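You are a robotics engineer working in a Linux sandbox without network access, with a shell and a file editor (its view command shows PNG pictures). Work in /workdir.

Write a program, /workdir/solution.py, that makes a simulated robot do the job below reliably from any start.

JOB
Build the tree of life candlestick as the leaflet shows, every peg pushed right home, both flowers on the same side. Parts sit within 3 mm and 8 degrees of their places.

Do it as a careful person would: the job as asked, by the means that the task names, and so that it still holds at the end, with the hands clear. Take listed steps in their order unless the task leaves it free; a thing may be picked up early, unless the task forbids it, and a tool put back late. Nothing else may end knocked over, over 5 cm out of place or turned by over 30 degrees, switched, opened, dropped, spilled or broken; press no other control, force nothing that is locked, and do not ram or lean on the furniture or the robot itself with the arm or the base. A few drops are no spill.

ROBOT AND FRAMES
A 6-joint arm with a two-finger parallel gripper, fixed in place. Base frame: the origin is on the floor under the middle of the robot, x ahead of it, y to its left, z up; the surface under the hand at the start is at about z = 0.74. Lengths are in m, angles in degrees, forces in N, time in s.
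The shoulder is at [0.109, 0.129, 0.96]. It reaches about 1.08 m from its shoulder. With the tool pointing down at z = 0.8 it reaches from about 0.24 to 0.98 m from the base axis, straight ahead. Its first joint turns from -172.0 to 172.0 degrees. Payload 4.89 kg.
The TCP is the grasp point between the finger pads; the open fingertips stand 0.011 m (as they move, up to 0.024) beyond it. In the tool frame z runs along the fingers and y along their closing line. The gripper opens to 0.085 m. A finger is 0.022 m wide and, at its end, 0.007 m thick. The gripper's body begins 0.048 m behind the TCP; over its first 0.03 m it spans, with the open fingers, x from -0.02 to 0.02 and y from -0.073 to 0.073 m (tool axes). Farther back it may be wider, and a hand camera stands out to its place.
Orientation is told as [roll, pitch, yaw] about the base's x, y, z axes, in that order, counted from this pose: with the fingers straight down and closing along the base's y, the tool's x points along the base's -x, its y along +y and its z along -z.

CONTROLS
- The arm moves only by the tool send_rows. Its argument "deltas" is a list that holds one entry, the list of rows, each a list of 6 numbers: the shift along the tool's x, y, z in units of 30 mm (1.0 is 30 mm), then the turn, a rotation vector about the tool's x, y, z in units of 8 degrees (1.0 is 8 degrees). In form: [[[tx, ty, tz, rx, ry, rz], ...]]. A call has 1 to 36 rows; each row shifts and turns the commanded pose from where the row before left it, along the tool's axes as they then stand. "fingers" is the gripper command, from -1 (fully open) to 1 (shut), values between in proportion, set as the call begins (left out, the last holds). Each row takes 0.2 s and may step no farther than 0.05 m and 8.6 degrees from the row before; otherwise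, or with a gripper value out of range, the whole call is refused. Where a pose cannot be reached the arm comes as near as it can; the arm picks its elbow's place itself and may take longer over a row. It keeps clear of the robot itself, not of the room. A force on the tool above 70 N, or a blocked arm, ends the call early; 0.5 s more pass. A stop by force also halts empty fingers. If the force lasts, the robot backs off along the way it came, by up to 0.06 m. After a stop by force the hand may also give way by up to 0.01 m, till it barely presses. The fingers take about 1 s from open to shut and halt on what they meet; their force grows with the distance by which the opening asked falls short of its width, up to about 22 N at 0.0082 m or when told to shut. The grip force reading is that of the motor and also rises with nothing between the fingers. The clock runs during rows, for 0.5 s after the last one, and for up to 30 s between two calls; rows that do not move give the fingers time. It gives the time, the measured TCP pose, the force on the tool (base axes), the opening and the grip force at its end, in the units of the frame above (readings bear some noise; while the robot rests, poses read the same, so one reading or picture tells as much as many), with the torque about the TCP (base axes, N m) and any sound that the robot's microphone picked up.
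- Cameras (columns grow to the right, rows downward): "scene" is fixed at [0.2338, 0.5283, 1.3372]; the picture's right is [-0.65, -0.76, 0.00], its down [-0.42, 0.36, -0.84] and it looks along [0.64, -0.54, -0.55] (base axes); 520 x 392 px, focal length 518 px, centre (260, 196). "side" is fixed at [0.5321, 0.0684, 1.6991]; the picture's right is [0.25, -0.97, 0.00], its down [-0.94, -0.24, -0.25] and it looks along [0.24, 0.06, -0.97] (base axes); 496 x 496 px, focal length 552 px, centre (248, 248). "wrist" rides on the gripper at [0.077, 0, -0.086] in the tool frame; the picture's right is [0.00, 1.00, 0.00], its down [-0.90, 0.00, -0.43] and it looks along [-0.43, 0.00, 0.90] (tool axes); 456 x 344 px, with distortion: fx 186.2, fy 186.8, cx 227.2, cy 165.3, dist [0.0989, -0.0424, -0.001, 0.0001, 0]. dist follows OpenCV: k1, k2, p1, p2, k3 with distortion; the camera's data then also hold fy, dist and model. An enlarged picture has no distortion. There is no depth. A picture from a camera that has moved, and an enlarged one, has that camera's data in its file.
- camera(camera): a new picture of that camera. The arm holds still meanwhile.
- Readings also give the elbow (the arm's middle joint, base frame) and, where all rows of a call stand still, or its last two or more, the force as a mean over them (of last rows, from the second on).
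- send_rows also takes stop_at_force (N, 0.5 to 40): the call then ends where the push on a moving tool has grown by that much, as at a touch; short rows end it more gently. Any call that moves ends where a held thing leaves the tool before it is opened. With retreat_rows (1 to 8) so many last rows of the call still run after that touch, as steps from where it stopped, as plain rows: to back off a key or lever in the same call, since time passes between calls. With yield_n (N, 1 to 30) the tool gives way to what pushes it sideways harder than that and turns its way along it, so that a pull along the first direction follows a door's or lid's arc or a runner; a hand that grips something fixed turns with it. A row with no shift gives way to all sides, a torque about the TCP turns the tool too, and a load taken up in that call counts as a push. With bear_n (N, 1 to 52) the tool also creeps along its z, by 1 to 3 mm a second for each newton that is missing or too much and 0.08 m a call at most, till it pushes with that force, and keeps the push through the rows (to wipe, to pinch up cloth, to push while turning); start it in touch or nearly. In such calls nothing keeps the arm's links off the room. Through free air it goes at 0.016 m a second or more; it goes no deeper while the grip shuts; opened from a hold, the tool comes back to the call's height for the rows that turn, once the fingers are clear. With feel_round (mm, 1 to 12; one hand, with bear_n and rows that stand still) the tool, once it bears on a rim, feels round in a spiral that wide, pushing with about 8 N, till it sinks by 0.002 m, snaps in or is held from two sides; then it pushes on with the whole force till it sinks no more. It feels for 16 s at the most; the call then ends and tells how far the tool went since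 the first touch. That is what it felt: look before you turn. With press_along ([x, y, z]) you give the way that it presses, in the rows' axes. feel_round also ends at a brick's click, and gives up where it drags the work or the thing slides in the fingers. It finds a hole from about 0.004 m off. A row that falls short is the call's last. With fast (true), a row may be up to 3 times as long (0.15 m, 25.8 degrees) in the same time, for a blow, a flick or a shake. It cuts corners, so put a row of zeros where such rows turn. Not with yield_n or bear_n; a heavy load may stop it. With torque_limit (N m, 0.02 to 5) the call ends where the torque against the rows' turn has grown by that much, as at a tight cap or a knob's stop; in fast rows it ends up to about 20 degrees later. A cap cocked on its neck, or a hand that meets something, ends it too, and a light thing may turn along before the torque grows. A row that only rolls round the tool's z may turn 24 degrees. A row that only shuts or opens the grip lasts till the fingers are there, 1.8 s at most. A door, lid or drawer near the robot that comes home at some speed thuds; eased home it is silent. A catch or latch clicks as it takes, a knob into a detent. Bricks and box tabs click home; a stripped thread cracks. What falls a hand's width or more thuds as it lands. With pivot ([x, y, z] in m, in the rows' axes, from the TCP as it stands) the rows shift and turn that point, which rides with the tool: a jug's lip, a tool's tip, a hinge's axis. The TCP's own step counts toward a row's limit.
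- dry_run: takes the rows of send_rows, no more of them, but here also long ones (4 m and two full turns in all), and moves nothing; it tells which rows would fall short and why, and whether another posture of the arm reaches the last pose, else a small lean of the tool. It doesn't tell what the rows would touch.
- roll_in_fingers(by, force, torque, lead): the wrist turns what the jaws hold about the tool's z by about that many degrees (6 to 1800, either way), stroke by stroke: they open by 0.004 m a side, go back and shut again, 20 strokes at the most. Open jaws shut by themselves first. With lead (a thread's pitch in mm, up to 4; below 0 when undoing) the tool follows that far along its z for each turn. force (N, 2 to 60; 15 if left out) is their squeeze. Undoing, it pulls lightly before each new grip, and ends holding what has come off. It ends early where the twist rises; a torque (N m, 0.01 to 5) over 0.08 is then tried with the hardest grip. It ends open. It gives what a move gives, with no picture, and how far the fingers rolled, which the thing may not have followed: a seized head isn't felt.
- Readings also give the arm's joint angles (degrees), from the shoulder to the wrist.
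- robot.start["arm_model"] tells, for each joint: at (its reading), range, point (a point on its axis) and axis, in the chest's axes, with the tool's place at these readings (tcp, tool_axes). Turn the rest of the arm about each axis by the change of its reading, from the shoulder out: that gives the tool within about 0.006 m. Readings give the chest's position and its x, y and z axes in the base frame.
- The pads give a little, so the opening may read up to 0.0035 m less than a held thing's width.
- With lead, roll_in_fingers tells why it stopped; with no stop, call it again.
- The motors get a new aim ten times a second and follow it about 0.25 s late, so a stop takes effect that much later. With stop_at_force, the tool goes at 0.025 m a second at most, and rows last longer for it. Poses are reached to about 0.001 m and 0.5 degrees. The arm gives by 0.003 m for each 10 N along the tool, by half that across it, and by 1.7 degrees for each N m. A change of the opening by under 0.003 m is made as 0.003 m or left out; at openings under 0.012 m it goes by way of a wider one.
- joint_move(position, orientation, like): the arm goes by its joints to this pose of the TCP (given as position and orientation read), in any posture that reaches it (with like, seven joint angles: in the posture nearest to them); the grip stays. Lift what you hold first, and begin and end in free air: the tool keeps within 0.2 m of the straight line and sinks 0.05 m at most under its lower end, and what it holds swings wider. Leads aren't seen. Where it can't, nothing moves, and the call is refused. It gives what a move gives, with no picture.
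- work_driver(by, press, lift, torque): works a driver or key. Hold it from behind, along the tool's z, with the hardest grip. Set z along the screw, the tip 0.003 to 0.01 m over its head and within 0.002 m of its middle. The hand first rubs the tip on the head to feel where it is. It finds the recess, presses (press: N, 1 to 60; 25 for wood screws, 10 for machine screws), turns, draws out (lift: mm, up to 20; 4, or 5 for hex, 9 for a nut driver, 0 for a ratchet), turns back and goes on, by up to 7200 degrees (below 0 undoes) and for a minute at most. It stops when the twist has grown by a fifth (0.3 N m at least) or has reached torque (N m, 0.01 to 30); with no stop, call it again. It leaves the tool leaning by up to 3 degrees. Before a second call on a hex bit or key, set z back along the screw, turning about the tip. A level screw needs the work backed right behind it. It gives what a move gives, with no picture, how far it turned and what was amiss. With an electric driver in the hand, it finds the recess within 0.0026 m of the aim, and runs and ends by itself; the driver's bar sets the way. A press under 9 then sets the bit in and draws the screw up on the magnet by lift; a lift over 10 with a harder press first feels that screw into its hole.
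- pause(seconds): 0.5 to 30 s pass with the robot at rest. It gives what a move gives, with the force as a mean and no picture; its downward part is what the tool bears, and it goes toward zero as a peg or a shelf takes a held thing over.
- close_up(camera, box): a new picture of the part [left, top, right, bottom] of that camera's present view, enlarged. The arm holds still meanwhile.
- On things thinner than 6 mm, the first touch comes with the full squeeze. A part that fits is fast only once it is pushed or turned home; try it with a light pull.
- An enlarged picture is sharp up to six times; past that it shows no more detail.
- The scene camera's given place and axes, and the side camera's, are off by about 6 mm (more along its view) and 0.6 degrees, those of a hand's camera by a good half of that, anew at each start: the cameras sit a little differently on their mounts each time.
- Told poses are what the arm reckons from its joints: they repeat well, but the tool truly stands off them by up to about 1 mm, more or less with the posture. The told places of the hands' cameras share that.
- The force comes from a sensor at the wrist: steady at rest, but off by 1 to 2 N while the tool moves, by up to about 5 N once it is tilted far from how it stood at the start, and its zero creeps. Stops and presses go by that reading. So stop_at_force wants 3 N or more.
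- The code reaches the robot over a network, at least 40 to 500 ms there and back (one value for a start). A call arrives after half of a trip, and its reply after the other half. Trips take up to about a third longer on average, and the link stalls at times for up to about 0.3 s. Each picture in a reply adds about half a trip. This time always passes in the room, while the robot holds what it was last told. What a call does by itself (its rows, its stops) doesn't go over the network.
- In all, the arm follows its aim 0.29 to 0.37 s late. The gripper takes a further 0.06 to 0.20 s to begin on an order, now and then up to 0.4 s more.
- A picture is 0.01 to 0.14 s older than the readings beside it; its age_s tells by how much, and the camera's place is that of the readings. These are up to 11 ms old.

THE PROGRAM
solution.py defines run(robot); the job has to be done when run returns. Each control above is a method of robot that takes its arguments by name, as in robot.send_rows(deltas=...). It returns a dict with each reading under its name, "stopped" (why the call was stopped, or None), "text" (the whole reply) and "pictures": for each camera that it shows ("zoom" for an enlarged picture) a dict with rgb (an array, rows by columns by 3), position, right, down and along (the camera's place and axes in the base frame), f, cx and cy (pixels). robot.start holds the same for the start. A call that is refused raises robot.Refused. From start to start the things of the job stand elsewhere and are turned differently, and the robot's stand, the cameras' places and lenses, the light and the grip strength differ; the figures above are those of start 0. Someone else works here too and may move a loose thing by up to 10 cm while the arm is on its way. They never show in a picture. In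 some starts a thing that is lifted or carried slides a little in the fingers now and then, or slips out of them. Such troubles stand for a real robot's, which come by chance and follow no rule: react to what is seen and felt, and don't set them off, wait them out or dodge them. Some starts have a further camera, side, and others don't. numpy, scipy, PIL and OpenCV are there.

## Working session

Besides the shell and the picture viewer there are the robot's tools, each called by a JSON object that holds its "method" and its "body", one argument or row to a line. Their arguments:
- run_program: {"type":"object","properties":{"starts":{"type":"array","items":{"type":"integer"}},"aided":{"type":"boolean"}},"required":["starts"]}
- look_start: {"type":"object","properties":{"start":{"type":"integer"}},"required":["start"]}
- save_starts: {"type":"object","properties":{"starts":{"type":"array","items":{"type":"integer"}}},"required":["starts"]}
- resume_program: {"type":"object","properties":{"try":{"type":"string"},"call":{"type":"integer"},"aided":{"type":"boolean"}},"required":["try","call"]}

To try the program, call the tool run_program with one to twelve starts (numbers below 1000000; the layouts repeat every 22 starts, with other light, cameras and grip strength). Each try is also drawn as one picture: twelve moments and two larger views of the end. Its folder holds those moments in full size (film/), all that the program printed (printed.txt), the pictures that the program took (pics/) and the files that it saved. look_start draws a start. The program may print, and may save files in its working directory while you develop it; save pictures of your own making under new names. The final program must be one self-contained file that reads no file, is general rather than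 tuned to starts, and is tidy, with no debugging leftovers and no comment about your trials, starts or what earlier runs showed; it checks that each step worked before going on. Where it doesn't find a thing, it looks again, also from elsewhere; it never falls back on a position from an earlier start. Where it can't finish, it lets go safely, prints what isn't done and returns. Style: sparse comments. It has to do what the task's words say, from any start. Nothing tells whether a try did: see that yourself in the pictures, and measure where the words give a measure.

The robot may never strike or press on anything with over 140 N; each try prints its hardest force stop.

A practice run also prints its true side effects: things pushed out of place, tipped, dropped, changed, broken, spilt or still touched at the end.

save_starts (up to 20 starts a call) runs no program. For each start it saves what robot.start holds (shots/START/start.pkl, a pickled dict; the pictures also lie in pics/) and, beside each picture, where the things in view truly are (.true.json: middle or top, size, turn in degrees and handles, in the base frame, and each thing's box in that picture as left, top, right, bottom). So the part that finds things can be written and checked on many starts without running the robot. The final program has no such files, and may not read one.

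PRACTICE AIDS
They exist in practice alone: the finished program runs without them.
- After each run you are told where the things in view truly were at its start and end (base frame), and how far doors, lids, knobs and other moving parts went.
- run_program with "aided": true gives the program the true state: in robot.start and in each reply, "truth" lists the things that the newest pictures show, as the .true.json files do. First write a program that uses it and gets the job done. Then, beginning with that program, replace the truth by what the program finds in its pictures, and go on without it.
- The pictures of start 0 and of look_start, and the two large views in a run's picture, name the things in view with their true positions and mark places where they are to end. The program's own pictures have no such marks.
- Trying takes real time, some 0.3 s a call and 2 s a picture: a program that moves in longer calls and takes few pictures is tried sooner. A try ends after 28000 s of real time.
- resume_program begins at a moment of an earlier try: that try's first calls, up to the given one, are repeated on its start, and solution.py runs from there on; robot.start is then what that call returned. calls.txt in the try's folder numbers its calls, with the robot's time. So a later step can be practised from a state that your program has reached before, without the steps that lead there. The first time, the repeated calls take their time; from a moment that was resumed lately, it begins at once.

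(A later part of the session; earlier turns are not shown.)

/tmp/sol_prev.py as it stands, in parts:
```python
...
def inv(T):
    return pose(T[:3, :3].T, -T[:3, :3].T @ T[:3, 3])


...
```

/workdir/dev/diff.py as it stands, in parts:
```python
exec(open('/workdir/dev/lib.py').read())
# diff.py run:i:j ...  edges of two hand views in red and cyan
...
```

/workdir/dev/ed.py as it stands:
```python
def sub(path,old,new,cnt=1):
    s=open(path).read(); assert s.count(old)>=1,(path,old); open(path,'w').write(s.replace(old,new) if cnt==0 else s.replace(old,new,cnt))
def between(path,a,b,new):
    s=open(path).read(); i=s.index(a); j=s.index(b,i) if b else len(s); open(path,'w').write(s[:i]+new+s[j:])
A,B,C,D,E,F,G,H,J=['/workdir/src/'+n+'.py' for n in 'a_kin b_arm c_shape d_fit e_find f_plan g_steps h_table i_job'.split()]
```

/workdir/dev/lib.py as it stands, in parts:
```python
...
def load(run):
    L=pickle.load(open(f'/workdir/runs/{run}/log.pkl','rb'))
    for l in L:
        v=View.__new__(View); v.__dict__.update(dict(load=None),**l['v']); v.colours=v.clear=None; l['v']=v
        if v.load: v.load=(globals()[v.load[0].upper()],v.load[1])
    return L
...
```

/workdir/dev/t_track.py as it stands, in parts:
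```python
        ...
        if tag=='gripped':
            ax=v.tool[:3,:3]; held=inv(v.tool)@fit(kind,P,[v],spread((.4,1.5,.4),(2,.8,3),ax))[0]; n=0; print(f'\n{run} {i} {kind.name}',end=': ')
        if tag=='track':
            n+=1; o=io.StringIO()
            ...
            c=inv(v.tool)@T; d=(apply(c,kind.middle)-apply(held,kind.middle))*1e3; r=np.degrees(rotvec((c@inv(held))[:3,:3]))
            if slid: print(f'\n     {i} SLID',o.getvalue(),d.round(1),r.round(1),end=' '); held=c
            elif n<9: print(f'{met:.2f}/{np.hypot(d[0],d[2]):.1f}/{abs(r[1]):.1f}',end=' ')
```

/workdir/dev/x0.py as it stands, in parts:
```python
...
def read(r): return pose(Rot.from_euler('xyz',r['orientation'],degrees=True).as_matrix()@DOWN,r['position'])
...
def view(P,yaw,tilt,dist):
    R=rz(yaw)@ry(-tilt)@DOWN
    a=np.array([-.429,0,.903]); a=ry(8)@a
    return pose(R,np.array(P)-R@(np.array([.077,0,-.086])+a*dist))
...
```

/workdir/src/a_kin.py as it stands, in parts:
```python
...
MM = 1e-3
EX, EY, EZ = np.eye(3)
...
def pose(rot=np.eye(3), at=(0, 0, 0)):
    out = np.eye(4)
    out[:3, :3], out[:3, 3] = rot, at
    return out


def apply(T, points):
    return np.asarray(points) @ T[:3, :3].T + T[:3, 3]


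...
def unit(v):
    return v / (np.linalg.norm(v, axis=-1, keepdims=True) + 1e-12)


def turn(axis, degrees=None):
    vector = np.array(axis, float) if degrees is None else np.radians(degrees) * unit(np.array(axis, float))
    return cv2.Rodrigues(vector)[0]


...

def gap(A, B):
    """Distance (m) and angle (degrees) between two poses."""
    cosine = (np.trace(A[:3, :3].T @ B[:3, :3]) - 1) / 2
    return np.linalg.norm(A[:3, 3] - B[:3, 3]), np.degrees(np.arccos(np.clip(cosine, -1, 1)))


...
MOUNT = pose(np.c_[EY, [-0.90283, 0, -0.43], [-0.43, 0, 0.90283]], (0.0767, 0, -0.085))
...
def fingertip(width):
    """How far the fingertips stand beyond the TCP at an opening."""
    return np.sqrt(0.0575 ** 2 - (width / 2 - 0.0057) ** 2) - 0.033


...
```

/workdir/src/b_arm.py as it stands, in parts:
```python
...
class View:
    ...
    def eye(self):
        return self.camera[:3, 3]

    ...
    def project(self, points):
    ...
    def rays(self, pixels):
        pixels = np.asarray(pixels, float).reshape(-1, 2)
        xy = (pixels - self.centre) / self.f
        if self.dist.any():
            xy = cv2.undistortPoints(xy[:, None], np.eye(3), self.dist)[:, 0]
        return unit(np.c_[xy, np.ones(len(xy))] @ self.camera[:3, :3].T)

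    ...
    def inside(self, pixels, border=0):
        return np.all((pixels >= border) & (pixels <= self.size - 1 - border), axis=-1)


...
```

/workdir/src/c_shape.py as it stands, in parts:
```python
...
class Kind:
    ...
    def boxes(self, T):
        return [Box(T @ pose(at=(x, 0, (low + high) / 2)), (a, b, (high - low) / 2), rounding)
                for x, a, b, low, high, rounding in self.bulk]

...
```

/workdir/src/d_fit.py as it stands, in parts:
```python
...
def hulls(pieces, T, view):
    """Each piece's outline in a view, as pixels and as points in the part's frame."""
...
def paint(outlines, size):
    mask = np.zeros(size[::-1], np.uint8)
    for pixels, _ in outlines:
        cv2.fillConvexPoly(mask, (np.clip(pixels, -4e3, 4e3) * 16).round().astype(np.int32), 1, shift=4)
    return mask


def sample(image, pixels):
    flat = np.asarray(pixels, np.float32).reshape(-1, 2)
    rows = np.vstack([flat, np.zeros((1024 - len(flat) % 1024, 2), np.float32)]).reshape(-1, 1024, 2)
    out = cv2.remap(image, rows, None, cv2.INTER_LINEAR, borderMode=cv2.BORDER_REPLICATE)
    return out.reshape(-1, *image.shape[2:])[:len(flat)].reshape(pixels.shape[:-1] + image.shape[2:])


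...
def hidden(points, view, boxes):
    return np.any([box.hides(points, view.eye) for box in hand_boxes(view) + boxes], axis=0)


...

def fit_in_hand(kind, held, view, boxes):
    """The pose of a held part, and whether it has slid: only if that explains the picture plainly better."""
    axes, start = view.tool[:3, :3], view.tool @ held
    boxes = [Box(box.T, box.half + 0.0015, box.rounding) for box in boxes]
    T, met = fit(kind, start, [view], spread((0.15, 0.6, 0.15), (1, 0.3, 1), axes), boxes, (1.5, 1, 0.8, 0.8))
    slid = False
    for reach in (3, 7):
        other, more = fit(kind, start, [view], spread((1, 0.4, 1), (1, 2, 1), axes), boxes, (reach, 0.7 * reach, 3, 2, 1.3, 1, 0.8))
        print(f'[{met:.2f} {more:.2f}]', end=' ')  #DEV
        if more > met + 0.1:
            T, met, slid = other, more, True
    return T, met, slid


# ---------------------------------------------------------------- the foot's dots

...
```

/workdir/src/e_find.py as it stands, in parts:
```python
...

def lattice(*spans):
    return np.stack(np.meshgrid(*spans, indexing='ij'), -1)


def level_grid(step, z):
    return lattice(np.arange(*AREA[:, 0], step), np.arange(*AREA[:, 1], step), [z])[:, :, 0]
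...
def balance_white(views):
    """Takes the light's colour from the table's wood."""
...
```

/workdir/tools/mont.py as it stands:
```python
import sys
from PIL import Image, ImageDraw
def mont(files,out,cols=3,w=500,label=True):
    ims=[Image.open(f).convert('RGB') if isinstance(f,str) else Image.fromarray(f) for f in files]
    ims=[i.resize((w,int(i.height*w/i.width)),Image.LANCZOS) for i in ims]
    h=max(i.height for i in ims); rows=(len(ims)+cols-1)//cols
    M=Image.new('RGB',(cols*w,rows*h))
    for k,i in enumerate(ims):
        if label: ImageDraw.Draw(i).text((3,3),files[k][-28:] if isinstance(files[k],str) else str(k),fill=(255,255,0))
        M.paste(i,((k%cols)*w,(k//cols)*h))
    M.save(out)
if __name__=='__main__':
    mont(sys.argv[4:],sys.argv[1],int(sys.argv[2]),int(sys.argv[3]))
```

View /workdir/view/a.png

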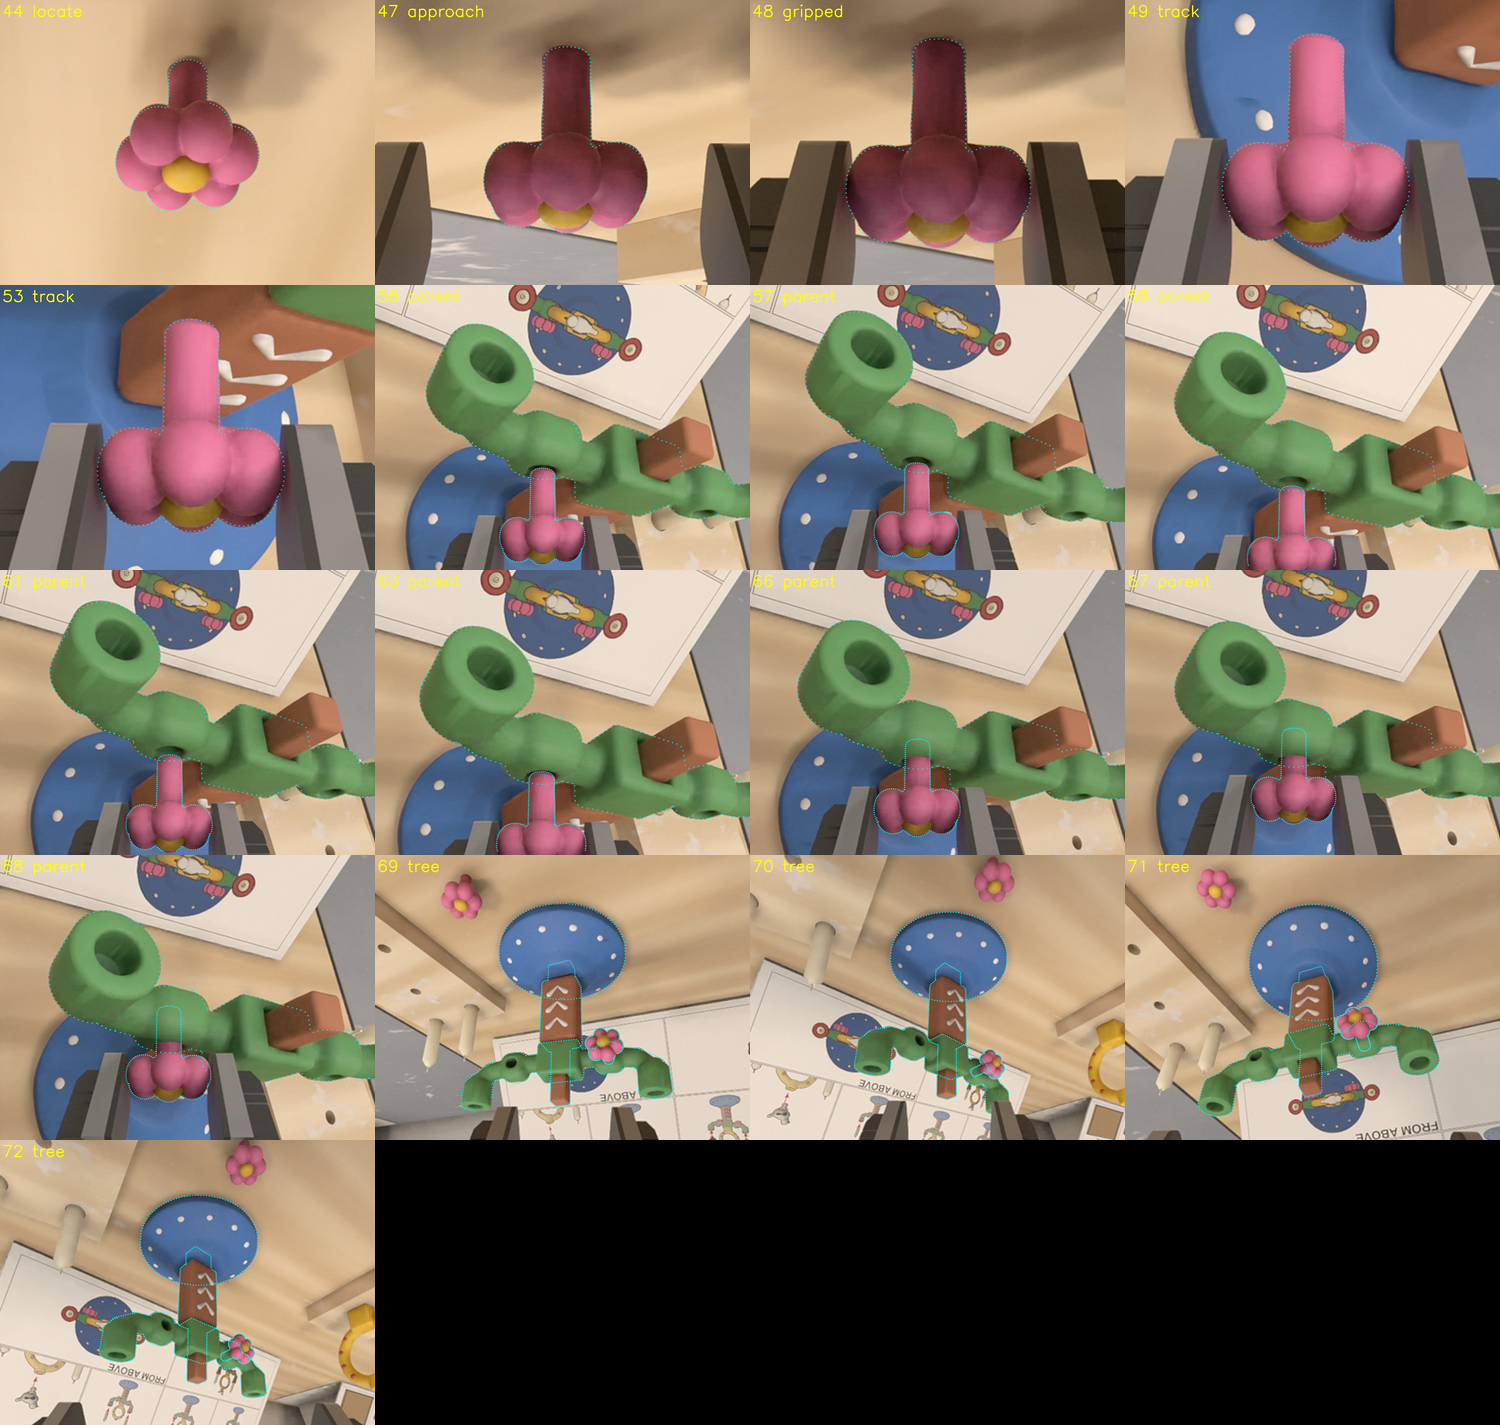

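```bash
cd /workdir && python3 - <<'EOF'
exec(open('/workdir/dev/ed.py').read())
between(D,"def fit_in_hand","# ---------------------------------------------------------------- the foot's dots",'''def edge_field(view):
    """At each pixel, the doubled direction of the edge there; its length is near 1 on a plain edge's ridge."""
    logs = np.log(cv2.GaussianBlur(view.rgb.astype(np.float32), (0, 0), 1.1) + 15)
    gx, gy = cv2.Sobel(logs, -1, 1, 0), cv2.Sobel(logs, -1, 0, 1)
    field = np.dstack([(gx * gx - gy * gy).sum(2), (2 * gx * gy).sum(2)])
    return field / (cv2.dilate(np.linalg.norm(field, axis=2), np.ones((5, 5))) + 0.03)[..., None]


def slide_between(kind, held, before, now, boxes):
    """How a held part has moved between the pads from one view to the next, by the edges on it."""
    T, field = before.tool @ held, edge_field(before)
    on_part = cv2.dilate(paint(hulls(kind.pieces, T, before), before.size), np.ones((3, 3)))
    pixels = np.argwhere((np.linalg.norm(field, axis=2) > 0.6) & (on_part > 0))[:, ::-1]
    inner = apply(T, kind.inner)
    nearest = np.linalg.norm(pixels[:, None] - before.project(inner), axis=2).argmin(1)
    points = before.eye + before.rays(pixels) * np.linalg.norm(inner - before.eye, axis=1)[nearest, None]
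    local = apply(inv(before.tool), points)
    edge = sample(field, pixels)
    good = (np.abs(local[:, 1]) < now.width / 2 - MM) & (edge[:, 0] < 0.3) & now.inside(now.project(apply(now.tool, local)), 3)
    good &= ~hidden(points, before, boxes) & ~hidden(apply(now.tool, local), now, boxes)
    some = np.random.default_rng(0).permutation(np.flatnonzero(good))[:200]
    if len(some) < 20:
        return np.eye(4)
    local, edge, field = local[some], edge[some], edge_field(now)
    pads = EZ * (fingertip(now.width) - 0.01)
    sight = unit(pads - MOUNT[:3, 3])

    def motion(across, along, degrees):
        return pose(turn(EY, degrees), pads + MM * (across * np.cross(EY, sight) + along * sight)) @ pose(at=-pads)

    def agreement(move, steps):
        at = now.project(apply(now.tool @ motion(*move), local))
        slopes = np.array([now.project(apply(now.tool @ motion(*(move + e)), local)) - at for e in np.eye(3)], np.float32)
        seen = np.concatenate([np.einsum('mnc,nc->m', sample(field, at + np.tensordot(chunk, slopes, 1)), edge)
                               for chunk in np.array_split(steps.astype(np.float32), len(steps) // 2000 + 1)])
        return seen / len(edge) - 0.003 * (((move + steps) / [2.5, 2.5, 4]) ** 2).sum(1)

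    move = np.zeros(3)
    still = agreement(move, move[None])[0]
    for reach, counts in (((7, 6, 12), (57, 13, 25)), ((0.4, 1.5, 1.5), (9, 13, 13))):
        steps = lattice(*[np.linspace(-r, r, n) for r, n in zip(reach, counts)]).reshape(-1, 3)
        scores = agreement(move, steps)
        move = move + steps[scores.argmax()]
    print(f'[{len(some)} {still:.2f} {scores.max():.2f}]', move.round(1), end=' ')  #DEV
    return motion(*move) if scores.max() > 1.1 * still + 0.05 else np.eye(4)


''')
sub(E,"def lattice(*spans):\n    return np.stack(np.meshgrid(*spans, indexing='ij'), -1)\n\n\n","")
sub(A,"def gap(A, B):","def lattice(*spans):\n    return np.stack(np.meshgrid(*spans, indexing='ij'), -1)\n\n\ndef gap(A, B):")
EOF
cat > dev/t_slide.py <<'EOF'
exec(open('/workdir/dev/lib.py').read())
import io,contextlib
for run in sys.argv[1:]:
    L=load(run)[:220]; boxes=[]; balance_white([l['v'] for l in L if l['tag']=='pan'][:4])
    for i,l in enumerate(L):
        v=l['v']; tag=l['tag']
        if tag=='tree': boxes=[b for n,T in l['tree'].items() for b in globals()[n.split()[-1].upper()].boxes(T)]
        if tag=='gripped': kind=globals()[l['kind'].upper()]; held=inv(v.tool)@l['T']; ref=v; n=0; print(f'\n{run} {i} {kind.name}',end=': ')
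        if tag=='track':
            n+=1; o=io.StringIO(); t=time.time()
            with contextlib.redirect_stdout(o): M=slide_between(kind,held,ref,v,boxes)
            held=M@held; ref=v; s=o.getvalue()
            if gap(M,np.eye(4))[0]>0: print(f'\n     {i} SLID',s,end=' ')
            elif n<6: print(s.split(']')[0][5:].replace('0.','.').replace(' ','/') if s else '-',end=' ')
print(time.time()-t)
EOF
python3 dev/t_slide.py 023_start0 023_start2 022_start3 > /tmp/a.txt 2>&1 & python3 dev/t_slide.py 023_start5 017_start8 022_start1 > /tmp/b.txt 2>&1; wait; cat /tmp/a.txt /tmp/b.txt
```

```text
023_start0 15 trunk: .35/.38 .42/.42 .46/.46 .44/.44 .47/.47 
023_start0 32 bough: .29/.29 .57/.57 .62/.62 .60/.60 .59/.59 
023_start0 48 flower: .14/.17 .51/.51 .43/.44 .53/.53 .48/.48 
023_start0 78 flower: .29/.31 .50/.50 .46/.46 .41/.41 .49/.49 
023_start0 102 wreath: .43/.44 .49/.49 .53/.53 .53/.53 .55/.55 
023_start0 126 socket: .47/.47 .50/.50 .50/.50 .52/.52 .50/.50 
023_start0 143 socket: .24/.25 
023_start0 150 socket: .29/.30 .50/.50 .47/.47 .50/.50 .48/.48 
023_start0 166 candle: .16/.16 .38/.40 .44/.44 .46/.46 .45/.45 
023_start0 190 candle: .19/.25 .56/.56 
     196 SLID [200 0.20 0.28] [-1.2 -1.   2.2]  .14/.19 .30/.33 
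023_start0 206 bird: .19/.19 .43/.43 .41/.41 .51/.51 .41/.41 
023_start2 15 trunk: 
     16 SLID [200 0.13 0.34] [ 4.4  1.5 -3.2]  
     20 SLID [200 0.25 0.40] [2.2 2.2 0.2]  .43/.43 .42/.42 .47/.47 
023_start2 32 bough: 
     33 SLID [200 0.11 0.24] [1.4 4.5 0.2]  .59/.59 .57/.57 .61/.61 
023_start2 47 flower: .21/.22 .41/.41 .49/.49 .44/.45 
022_start3 15 trunk: .23/.25 .27/.28 .26/.26 .27/.27 .27/.27 
022_start3 32 bough: .36/.36 .50/.50 .57/.57 .53/.53 
022_start3 47 flower: .12/.12 .44/.44 .47/.47 .50/.50 .47/.47 
022_start3 68 flower: .13/.18 .40/.40 .49/.49 .50/.50 
022_start3 87 wreath: 
     88 SLID [200 0.18 0.30] [ 0.5 -0.8 -3.8]  .40/.40 .38/.39 .45/.45 .45/.45 
022_start3 125 socket: 
     126 SLID [200 0.09 0.27] [-0.4 -2.8 -1.2]  .32/.33 .36/.36 .39/.39 .39/.39 
022_start3 154 socket: .22/.22 .20/.21 .20/.21 
022_start3 163 socket: .22/.23 .21/.21 .28/.28 
022_start3 172 socket: .20/.22 .32/.32 .26/.26 
022_start3 181 socket: .09/.10 .18/.19 .20/.20 
022_start3 196 socket: 
     197 SLID [200 0.03 0.13] [-0.8  0.8  0.2]  .20/.20 .21/.21 
022_start3 205 socket: .14/.14 .23/.23 .24/.24 
022_start3 214 socket: .19/.20 .27/.27 .29/.29 0.1682114601135254

023_start5 15 trunk: 
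     16 SLID [200 0.15 0.38] [ 2.2  2.2 -0.5]  .41/.44 .44/.44 .45/.45 
023_start5 30 bough: .46/.46 .58/.58 .61/.61 .62/.62 
023_start5 45 flower: .01/.04 .44/.45 .50/.50 .50/.50 .52/.52 
023_start5 69 flower: .34/.34 .51/.51 .50/.50 .52/.52 .55/.55 
023_start5 100 wreath: .48/.49 .56/.56 .53/.53 .58/.58 
023_start5 115 socket: .29/.29 .31/.31 .37/.39 .17/.21 .19/.23 
023_start5 131 socket: .39/.39 .41/.41 .42/.42 .40/.40 
023_start5 146 candle: .21/.22 .33/.34 .34/.34 .35/.36 .15/.16 
023_start5 169 candle: .16/.17 .35/.36 .44/.44 .31/.31 .36/.37 
023_start5 186 bird: .17/.18 
     191 SLID [200 0.05 0.15] [ 2.8 -1.  -1.5]  .40/.41 .41/.41 .33/.33 
017_start8 15 trunk: .19/.19 .25/.28 .30/.30 .24/.24 .23/.23 
017_start8 36 bough: 
     37 SLID [200 0.09 0.30] [3.4 0.  0. ]  .38/.38 .44/.44 .42/.42 .41/.41 
017_start8 66 flower: .12/.12 .44/.44 .45/.45 .42/.42 .43/.43 
017_start8 89 flower: .21/.21 .31/.31 .33/.33 .32/.32 .36/.36 
022_start1 15 trunk: .36/.36 .47/.49 .45/.45 .46/.46 .50/.50 
022_start1 32 bough: .42/.42 .63/.63 .63/.63 .60/.60 .60/.60 
022_start1 49 flower: .11/.14 .53/.53 .52/.52 .54/.54 .51/.51 0.3177378177642822
```

```bash
cd /workdir && wc -l src/*.py && cat src/i_job.py
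```

```text
  250 src/a_kin.py
  169 src/b_arm.py
  132 src/c_shape.py
  302 src/d_fit.py
  225 src/e_find.py
  110 src/f_plan.py
   42 src/g_steps.py
  228 src/h_table.py
  372 src/i_job.py
 1830 total


# ---------------------------------------------------------------- building

PATIENCE = 6  # setbacks at one step before giving up
SHORT = 4 * MM  # a flower is let go this far from home, and then pinched in
TRIALS = np.array([(0, 0), (1.2, 0), (-1.2, 0), (0, 1.1), (0, -1.1), (2.4, 0), (-2.4, 0), (1.2, 1.1), (-1.2, -1.1),
                   (1.2, -1.1), (-1.2, 1.1), (3.6, 0), (-3.6, 0)]) * MM


def backed(tool, by):
    return shifted(tool, -by * tool[:3, 2])


class Job(Table):
    """Takes the parts and builds them in."""

    def __init__(self, robot):
        super().__init__(robot)
        self.held = None

    def goals(self, step):
        """The poses in which a step's part may be let go."""
        seat = self.tree[step.parent].T @ step.seat
        if step.kind is FLOWER:
            return shifted(seat, SHORT * seat[:3, 2]) @ FLOWER.turns
        mouth = apply(seat, step.depth * EZ)
        return pose(self.tree['foot'].T[:3, :3], mouth - step.depth * EZ) @ step.kind.turns

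    def free_spot(self, kind, near, boxes):
        """A bare place on the wooden table with room around it."""
        step = 0.01
        grid = level_grid(step, TABLE)
        wood = cv2.medianBlur((likeness(self.overview, grid, BARE)[0] > 0.4).astype(np.uint8), 5)
        room = np.min([box.distance(grid + 0.01 * EZ) for box in boxes], 0) - kind.radius
        edge = cv2.distanceTransform(wood, cv2.DIST_L2, 5) * step - kind.radius
        score = np.minimum(room, 0.07) + 0.7 * np.minimum(edge, 0.05) - 0.06 * np.linalg.norm(grid - near, axis=2)
        score -= np.clip(np.abs(np.hypot(grid[..., 0], grid[..., 1]) - 0.72) - 0.17, 0, None)
        return grid[np.unravel_index(score.argmax(), score.shape)]

    def resting_poses(self, kind, near, boxes):
        """For each way in which a part can lie, the most upright first, its poses on and just over a free spot."""
        x, y, _ = self.free_spot(kind, near, boxes)
        for rest, level in itertools.product(sorted(kind.rests, key=lambda rest: -rest[2, 2]), (TABLE, TABLE + 0.005)):
            yield np.array([kind.lying(turn(EZ, yaw) @ rest @ twist[:3, :3], x, y, level)
                            for yaw in range(0, 360, 30) for twist in (kind.turns if kind.fold else kind.turns[:1])])

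    def locate_closely(self, kind):
        """A loose part as seen from near by: a known one, or else one at a place that has its colour."""
        known = sorted((part for part in self.loose if part.kind is kind), key=lambda part: -part.T[2, 2])
        options = known[:1] or [Part(kind, kind.lying(np.eye(3), x, y, TABLE))
                                for x, y, _ in candidates(kind, self.overview, self.leaflet)[:3]]
        for part in options:
            views = self.views_of([part], max(0.17, 2.8 * kind.radius), (15, 32), margin=0.008 if known else 0.03)
            T, met = locate(kind, part.middle, views, self.boxes(part), [part.T])
            for v in views: keep(v, 'locate', kind=kind.name, T=T, start=part.T)  #DEV
            if met > 0.55:
                print('  locate', show(T), f'met {met:.2f} moved {(T[:3, 3] - part.T[:3, 3]) * 1e3}')  #DEV
                part.T = T
                self.loose += [] if known else [part]
                return part
        raise Trouble(f'the {kind.name} is not where it was' if known else f'no {kind.name} is found')

    def fetch(self, step):
        """Takes a part for a step; one that cannot be taken fit for its seat is first laid down better."""
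        kind = step.kind
        for _ in range(4):
            part = self.locate_closely(kind)
            goals, boxes = self.goals(step), self.boxes(part)
            plan = plan_grasp(kind, part.T, goals, (step.depth + 0.015) * goals[0][:3, 2], step.lean, boxes)
            if plan is not None:
                return self.take(part, *plan[1:])
            for goals in self.resting_poses(kind, part.middle, boxes):
                plan = plan_grasp(kind, part.T, goals, 0.03 * EZ, step.lean, boxes)
                if plan is not None:
                    break
            else:
                raise Trouble(f'the {kind.name} cannot be gripped where it is')
            self.take(part, *plan[1:])
            self.lay_down()
        raise Trouble(f'the {kind.name} does not come to lie well')

    def take(self, part, grasp, T, opening):
        arm, kind = self.arm, part.kind
        print('  grasp', show(grasp.tool), f'lean {np.degrees(np.arctan2(-grasp.tool[2, 0], -grasp.tool[2, 2])):.0f} open {opening * 1e3:.0f} tool', show(T @ grasp.tool))  #DEV
        part.T, views = T, []
        arm.fingers(opening)
        self.go(backed(T @ grasp.tool, APPROACH))
        stiffness = spread(1, (0.7, 0.7, 2) if kind is CANDLE or settled(kind, T) is None else (0.3, 0.3, 2))
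        for back in (0.03, 0, 0):
            views.append(arm.close_up(part.corners, 0.2))
            part.T, met = fit(kind, part.T, views, stiffness, self.boxes(part), belief=T)
            fresh = fit(kind, part.T, views[-1:], stiffness, self.boxes(part), (1,))[1]
            keep(views[-1], 'approach', kind=kind.name, T=part.T)  #DEV
            print('   near', f'met {met:.2f} {fresh:.2f}', (part.T[:3, 3] - T[:3, 3]) * 1e3, 'tool off', (inv(part.T @ grasp.tool) @ views[-1].tool)[:3, 3] * 1e3)  #DEV
            if fresh < 0.35:
                arm.line(backed(T @ grasp.tool, APPROACH))
                raise Trouble(f'the {kind.name} has moved')
            if not arm.line(backed(part.T @ grasp.tool, back) @ inv(views[-1].tool) @ arm.aim, 0.005, 2, stop_at_force=6):
                arm.line(backed(arm.aim, 0.05))
                raise Trouble(f'the hand met something on its way to the {kind.name}')
        arm.fingers(0, rest=3)
        say(arm, '   grip')  #DEV
        if abs(arm.width - grasp.width) > 0.004:
            arm.fingers(opening)
            arm.line(backed(arm.aim, APPROACH))
            raise Trouble(f'the {kind.name} is not gripped')
        view = arm.close_up(part.corners, 0.12)
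        axes = view.tool[:3, :3]
        held = fit(kind, part.T, [view], spread((0.4, 1.5, 0.4), (2, 0.8, 3), axes), self.boxes(part))[0]
        keep(view, 'gripped', kind=kind.name, T=held, before=part.T)  #DEV
        print('   held', show(inv(part.T) @ held))  #DEV
        self.loose.remove(part)
        self.held = inv(view.tool) @ held
        arm.load, arm.opening = (kind, self.held), arm.width
        arm.line(shifted(arm.aim, LIFT * EZ), 0.008, 1)

    def track(self):
        """Looks how the held part lies in the hand, and gives its pose."""
        arm = self.arm
        kind, H = arm.load
        view = arm.close_up(apply(arm.at @ H, kind.corners), 0.12)
        arm.check_hold()
        print('   track', end=' ')  #DEV
        T, met, slid = fit_in_hand(kind, self.held, view, self.boxes())
        c = inv(view.tool) @ T; print('SLID' * slid, ((apply(c, kind.middle) - apply(self.held, kind.middle)) * 1e3).round(1), np.degrees(rotvec((c @ inv(self.held))[:3, :3])).round(1), end=' ')  #DEV
        if slid:
            self.held = inv(view.tool) @ T
        keep(view, 'track', kind=kind.name, T=T)  #DEV
        print('tip', ((inv(view.tool) @ T)[:3, 3] * 1e3).round(2))  #DEV
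        arm.load = kind, inv(view.tool) @ T
        return T

    def carry(self, target, step=0.006):
        """Moves the held part straight to a pose."""
        arm = self.arm
        arm.line(target @ inv(arm.at @ arm.load[1]) @ arm.aim, step, 3)

    def align(self, target):
        """Brings the held part's tip onto the line of a pose. The arm moves in whole millimetres; a slight tilt does the rest."""
        arm, out = self.arm, target[:3, 2]
        self.carry(target)
        for _ in range(3):
            T = self.track()
            miss, lever = target[:3, 3] - T[:3, 3], (T[:3, 3] - arm.at[:3, 3]) @ out
            tilt = np.cross(out, miss) / lever
            print('   miss', show(inv(target) @ T))  #DEV
            if np.linalg.norm(miss) > 1.3 * MM or gap(T, target)[1] > 2 or np.linalg.norm(tilt) > np.radians(1.6):
                self.carry(target)
            elif np.linalg.norm(np.cross(out, miss)) > 0.3 * MM:
                arm.follow([pose(turn(tilt) @ arm.aim[:3, :3], arm.aim[:3, 3])], rest=2)
            else:
                break

    def sink(self, goal, push):
        """Lowers the held part till it bears; gives how far it then is above the goal."""
        arm, free, start = self.arm, self.arm.force, None
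        for _ in range(60):
            left = (arm.at @ arm.load[1])[2, 3] - goal[2, 3]
            start = left if start is None else start
            aside, upward = (arm.force - free) * [1, 1, 0], arm.force[2] - free[2]
            print('    ', f'{left * 1e3:.1f}', (arm.force - free).round(1), ((arm.at @ arm.load[1])[:3, 3] - goal[:3, 3]).round(4)[:2] * 1e3)  #DEV
            if upward > (push if left < 2 * MM else max(push, 2.2)) or left < -(0.5 + push / 2) * MM:
                break
            stride = MM if start - left < 6 * MM else np.clip(int(left / MM) - 1, 1, 4) * MM
            give = 0.3 * MM * aside / max(1, np.linalg.norm(aside) / 2) * (np.linalg.norm(aside) > 0.7)
            arm.line(shifted(arm.aim, give - stride * EZ), rest=3)
        return left

    def release(self, rise=0.0):
        """Opens the hand and draws it back; gives the part as it was let go."""
        arm = self.arm
        if rise:
            arm.line(shifted(arm.aim, rise * EZ), rest=1)
        part = Part(arm.load[0], arm.at @ arm.load[1])
        arm.load = None
        arm.fingers(arm.width + 0.009, rest=2)
        arm.line(backed(arm.aim, 0.025), 0.005)
        arm.line(backed(arm.aim, 0.04), 0.012)
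        return part

    def lay_down(self):
        """Sets the held part on a free spot, as upright as the grasp allows."""
        arm = self.arm
        kind, H = arm.load
        for goals in self.resting_poses(kind, arm.at[:3, 3] * [1, 1, 0] + TABLE * EZ, self.boxes()):
            if not kind.fold:
                goals = (goals[:, None] @ kind.turns).reshape(-1, 4, 4)
            cost, number = best_pose(goals @ inv(H), arm.width, arm.width + 0.009, 0.03 * EZ, self.boxes())
            if np.isfinite(cost):
                break
        else:
            raise Trouble(f'there is no way to lay the {kind.name} down')
        self.go(shifted(goals[number] @ inv(H), 0.03 * EZ))
        self.track()
        self.carry(shifted(goals[number], 0.006 * EZ))
        self.sink(goals[number], 1.0)
        self.loose.append(self.release())

    def measure(self, step, views):
        """Fits the part that takes the next one to pictures of its mouth."""
        parent = self.tree[step.parent]
        stiffness = spread((2.5, 2.5, 0.8), (0.05, 0.05, 0.05) if parent.kind is FOOT else (0.8, 0.8, 3))
        T, met = fit(parent.kind, parent.T, views, stiffness, self.boxes(parent), (4, 3, 2, 1.3, 1, 0.8))
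        for v in views: keep(v, 'parent', kind=parent.kind.name, T=T)  #DEV
        print('   parent', f'met {met:.2f}', show(inv(parent.T) @ T))  #DEV
        if met < 0.4:
            raise Trouble(f'the {step.parent} is not where it was')
        parent.T = T

    def mouth_view(self, step):
        parent = self.tree[step.parent]
        mouth = apply(parent.T @ step.seat, step.depth * EZ)
        reach = 0.06 if parent.kind is FOOT else 0.032
        return self.arm.close_up(mouth + np.clip(parent.corners - mouth, -reach, reach), 0.1)

    def build_in(self, step):
        """Puts the held part into its seat and lets it go there."""
        arm = self.arm
        goals = self.goals(step)
        out = goals[0][:3, 2]
        depth = step.depth - SHORT * (step.kind is FLOWER)
        rise = (depth + 0.015) * out
        cost, number = best_pose(goals @ inv(arm.load[1]), arm.width, arm.width + 0.008, rise, self.boxes())
        if not np.isfinite(cost):
            self.lay_down()
            raise Trouble(f'the {step.name} is not held fit for its seat')
        hover, views = shifted(goals[number] @ inv(arm.load[1]), rise), []
        for side, back in ((1, 0.045), (-1, 0.012)):
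            for aside, more in ((0.035, 0), (0.03, 0.03), (0.015, 0.01), (0.03, 0.07)):
                T = shifted(hover, side * aside * hover[:3, 1] + (back + more) * out)
                if clearance(T, self.balls(), self.boxes())[0] > 0.008 and self.way_to(T) is not None:
                    self.go(T)
                    views.append(self.mouth_view(step))
                    break
        self.track()
        self.go(shifted(goals[number] @ inv(arm.load[1]), rise))
        self.measure(step, views + [self.mouth_view(step)])
        self.track()
        sight = arm.at[:3, :3] @ MOUNT[:3, 2]
        along = unit(sight - (sight @ out) * out)
        self.carry(shifted(self.goals(step)[number], (depth + 0.007) * out))
        self.track()
        for a, b in TRIALS:
            offset = a * along + b * np.cross(out, along)
            goal = shifted(self.goals(step)[number], offset)
            self.align(goal @ pose(at=(depth + 0.0025) * EZ))
            if self.slide_in(step, number, offset) if step.kind is FLOWER else self.sink(goal, step.push) < 2.5 * MM:
                self.tree[step.name] = self.release(0.001 * (step.push > 2))
                return
            print('   JAM', a, b)  #DEV
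            self.carry(self.goals(step)[number] @ pose(at=(depth + 0.004) * EZ))
            self.measure(step, views * (step.kind is not FLOWER) + [self.mouth_view(step)])
        self.carry(shifted(goal, rise))
        self.lay_down()
        raise Trouble(f'the {step.name} does not go in')

    def slide_in(self, step, number, offset):
        """Pushes a flower in sideways. The bough gives way rather than resists, so pictures tell how deep it is."""
        arm, bough = self.arm, self.tree['bough']
        full, inside, stalls = step.depth - SHORT, -0.0025, 0
        while stalls < 2 and inside < full - MM:
            stride = 0.0045 if inside < -MM else 0.003
            goal = self.goals(step)[number]
            self.carry(shifted(goal, offset + max(full - inside - stride, -MM) * goal[:3, 2]), 0.002)
            view = self.mouth_view(step)
            starts = [bough.T @ upright(0, 0, 0, np.degrees(share * stride / step.seat[0, 3])) for share in (0, 0.5, 1)]
            stiffness = spread((1, 2, 0.25), (0.6, 0.6, 4), bough.T[:3, :3])
            T, met = max((fit(BOUGH, T, [view], stiffness, self.boxes(bough)) for T in starts + [bough.T @ pose(at=stride * EY)]),
                         key=lambda result: result[1])
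            keep(view, 'parent', kind='bough', T=T)  #DEV
            if met < 0.5:
                return False
            bough.T = T
            goal = self.goals(step)[number]
            off = (view.tool @ arm.load[1] - goal)[:3, 3]
            before, inside = inside, full - off @ goal[:3, 2]
            stalls += inside < max(before + MM, 1.2 * MM)
            if inside > 2.5 * MM:
                offset = off - (off @ goal[:3, 2]) * goal[:3, 2]
            print('   inside', f'{inside * 1e3:.1f} met {met:.2f}', (goal[:3, :3].T @ off)[:2] * 1e3, show(bough.T), arm.force)  #DEV
        return inside > 6 * MM

    def pinch(self, step):
        """Squeezes a flower home against the back of the bough, which also sets the bough square."""
        arm, flower, bough = self.arm, self.tree[step.name], self.tree['bough']
        self.look_at_tree()
        square = pose(self.tree['foot'].T[:3, :3], bough.T[:3, 3])
        back = apply(square, [step.seat[0, 3], 0.008, step.seat[2, 3]])
        tools = []
        for lean, yaw in itertools.product((0, 15, -15, 30, -30), (0, 180)):
            rot = square[:3, :3] @ turn(EZ, yaw) @ turn(EY, -lean) @ DOWN
            tools.append(pose(rot, back - 0.014 * square[:3, 1] - (fingertip(0.03) - 0.008) * rot[:, 2]))
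        cost, number = best_pose(np.array(tools), 0.03, 0.054, 0.02 * EZ, self.boxes(flower, bough))
        if not np.isfinite(cost):
            raise Trouble(f'the {step.name} cannot be pinched')
        tool = tools[number]
        arm.fingers(0.054)
        self.go(backed(shifted(tool, -0.003 * square[:3, 1]), 0.05))
        if not arm.line(shifted(tool, -0.003 * square[:3, 1]) @ inv(arm.picture().tool) @ arm.aim, 0.005, 1, stop_at_force=4):
            arm.line(backed(arm.aim, 0.05))
            raise Trouble(f'the hand met something on its way to the {step.name}')
        for width in (0.046, 0.040, 0.036, 0.033, 0.030):
            middle = shifted(tool, -min(0.003, width / 2 - 0.0145) * square[:3, 1])
            arm.line(middle @ inv(arm.at) @ arm.aim)
            arm.fingers(width, rest=2)
            say(arm, '   pinch')  #DEV
        arm.fingers(0, rest=3)
        say(arm, '   pinch')  #DEV
        home = 0.026 < arm.width < 0.0305
        arm.fingers(0.04, rest=2)
        arm.line(backed(arm.aim, 0.05), 0.008)
        if not home:
            raise Trouble(f'the {step.name} is not pinched home')

    def inspect(self):
        """Checks the whole tree, twice if in doubt; what is not home counts as loose again."""
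        self.arm.fingers(0.085)
        astray = self.look_at_tree() and self.look_at_tree(0.24, (10, 31, 50))
        if astray:
            self.loose += [self.tree.pop(name) for name in astray]
            raise Trouble(f'not home: {", ".join(astray)}')

    def already_in(self, step):
        """A loose part that sits in the step's seat, or a flower that sticks in its hole, if there is one."""
        parent = self.tree[step.parent].T
        for part in self.loose:
            if part.kind is step.kind:
                off, askew = misfit(step, parent, part.T)
                if (off < 0.014 and askew < 20) if step.kind is FLOWER else (off < 0.002 and askew < 5):
                    return part
        return None

    def do(self, step):
        print(f'== {step.name}', self.arm.last['clock'])  #DEV
        part = self.already_in(step)
        if self.arm.load is not None and (self.arm.load[0] is not step.kind or part is not None):
            self.lay_down()
        if part is not None:
            self.loose.remove(part)
            self.tree[step.name] = part
        else:
            if self.arm.load is None:
                self.fetch(step)
            self.build_in(step)
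        if step.kind is FLOWER:
            self.pinch(step)
        self.inspect()

    def build(self):
        """Does the steps in their order; after any trouble it looks at everything anew."""
        setbacks = []
        while setbacks.count(len(self.tree)) < PATIENCE and len(setbacks) < 4 * PATIENCE:
            try:
                self.survey()
                if len(self.tree) > 1 and self.arm.load is None:
                    self.inspect()
                while self.left_to_do():
                    self.do(self.left_to_do()[0])
                return
            except Trouble as trouble:
                print(f'Looking again: {trouble}.')
                setbacks.append(len(self.tree))

    def withdraw(self):
        """Lets go of what is still held and takes the hand away from the work."""
        try:
            if self.arm.load is not None:
                self.lay_down()
            self.go(pose(DOWN, (0.55, -0.05, 1.15)))
        except Trouble as trouble:
            print(f'The hand stays where it is: {trouble}.')
```

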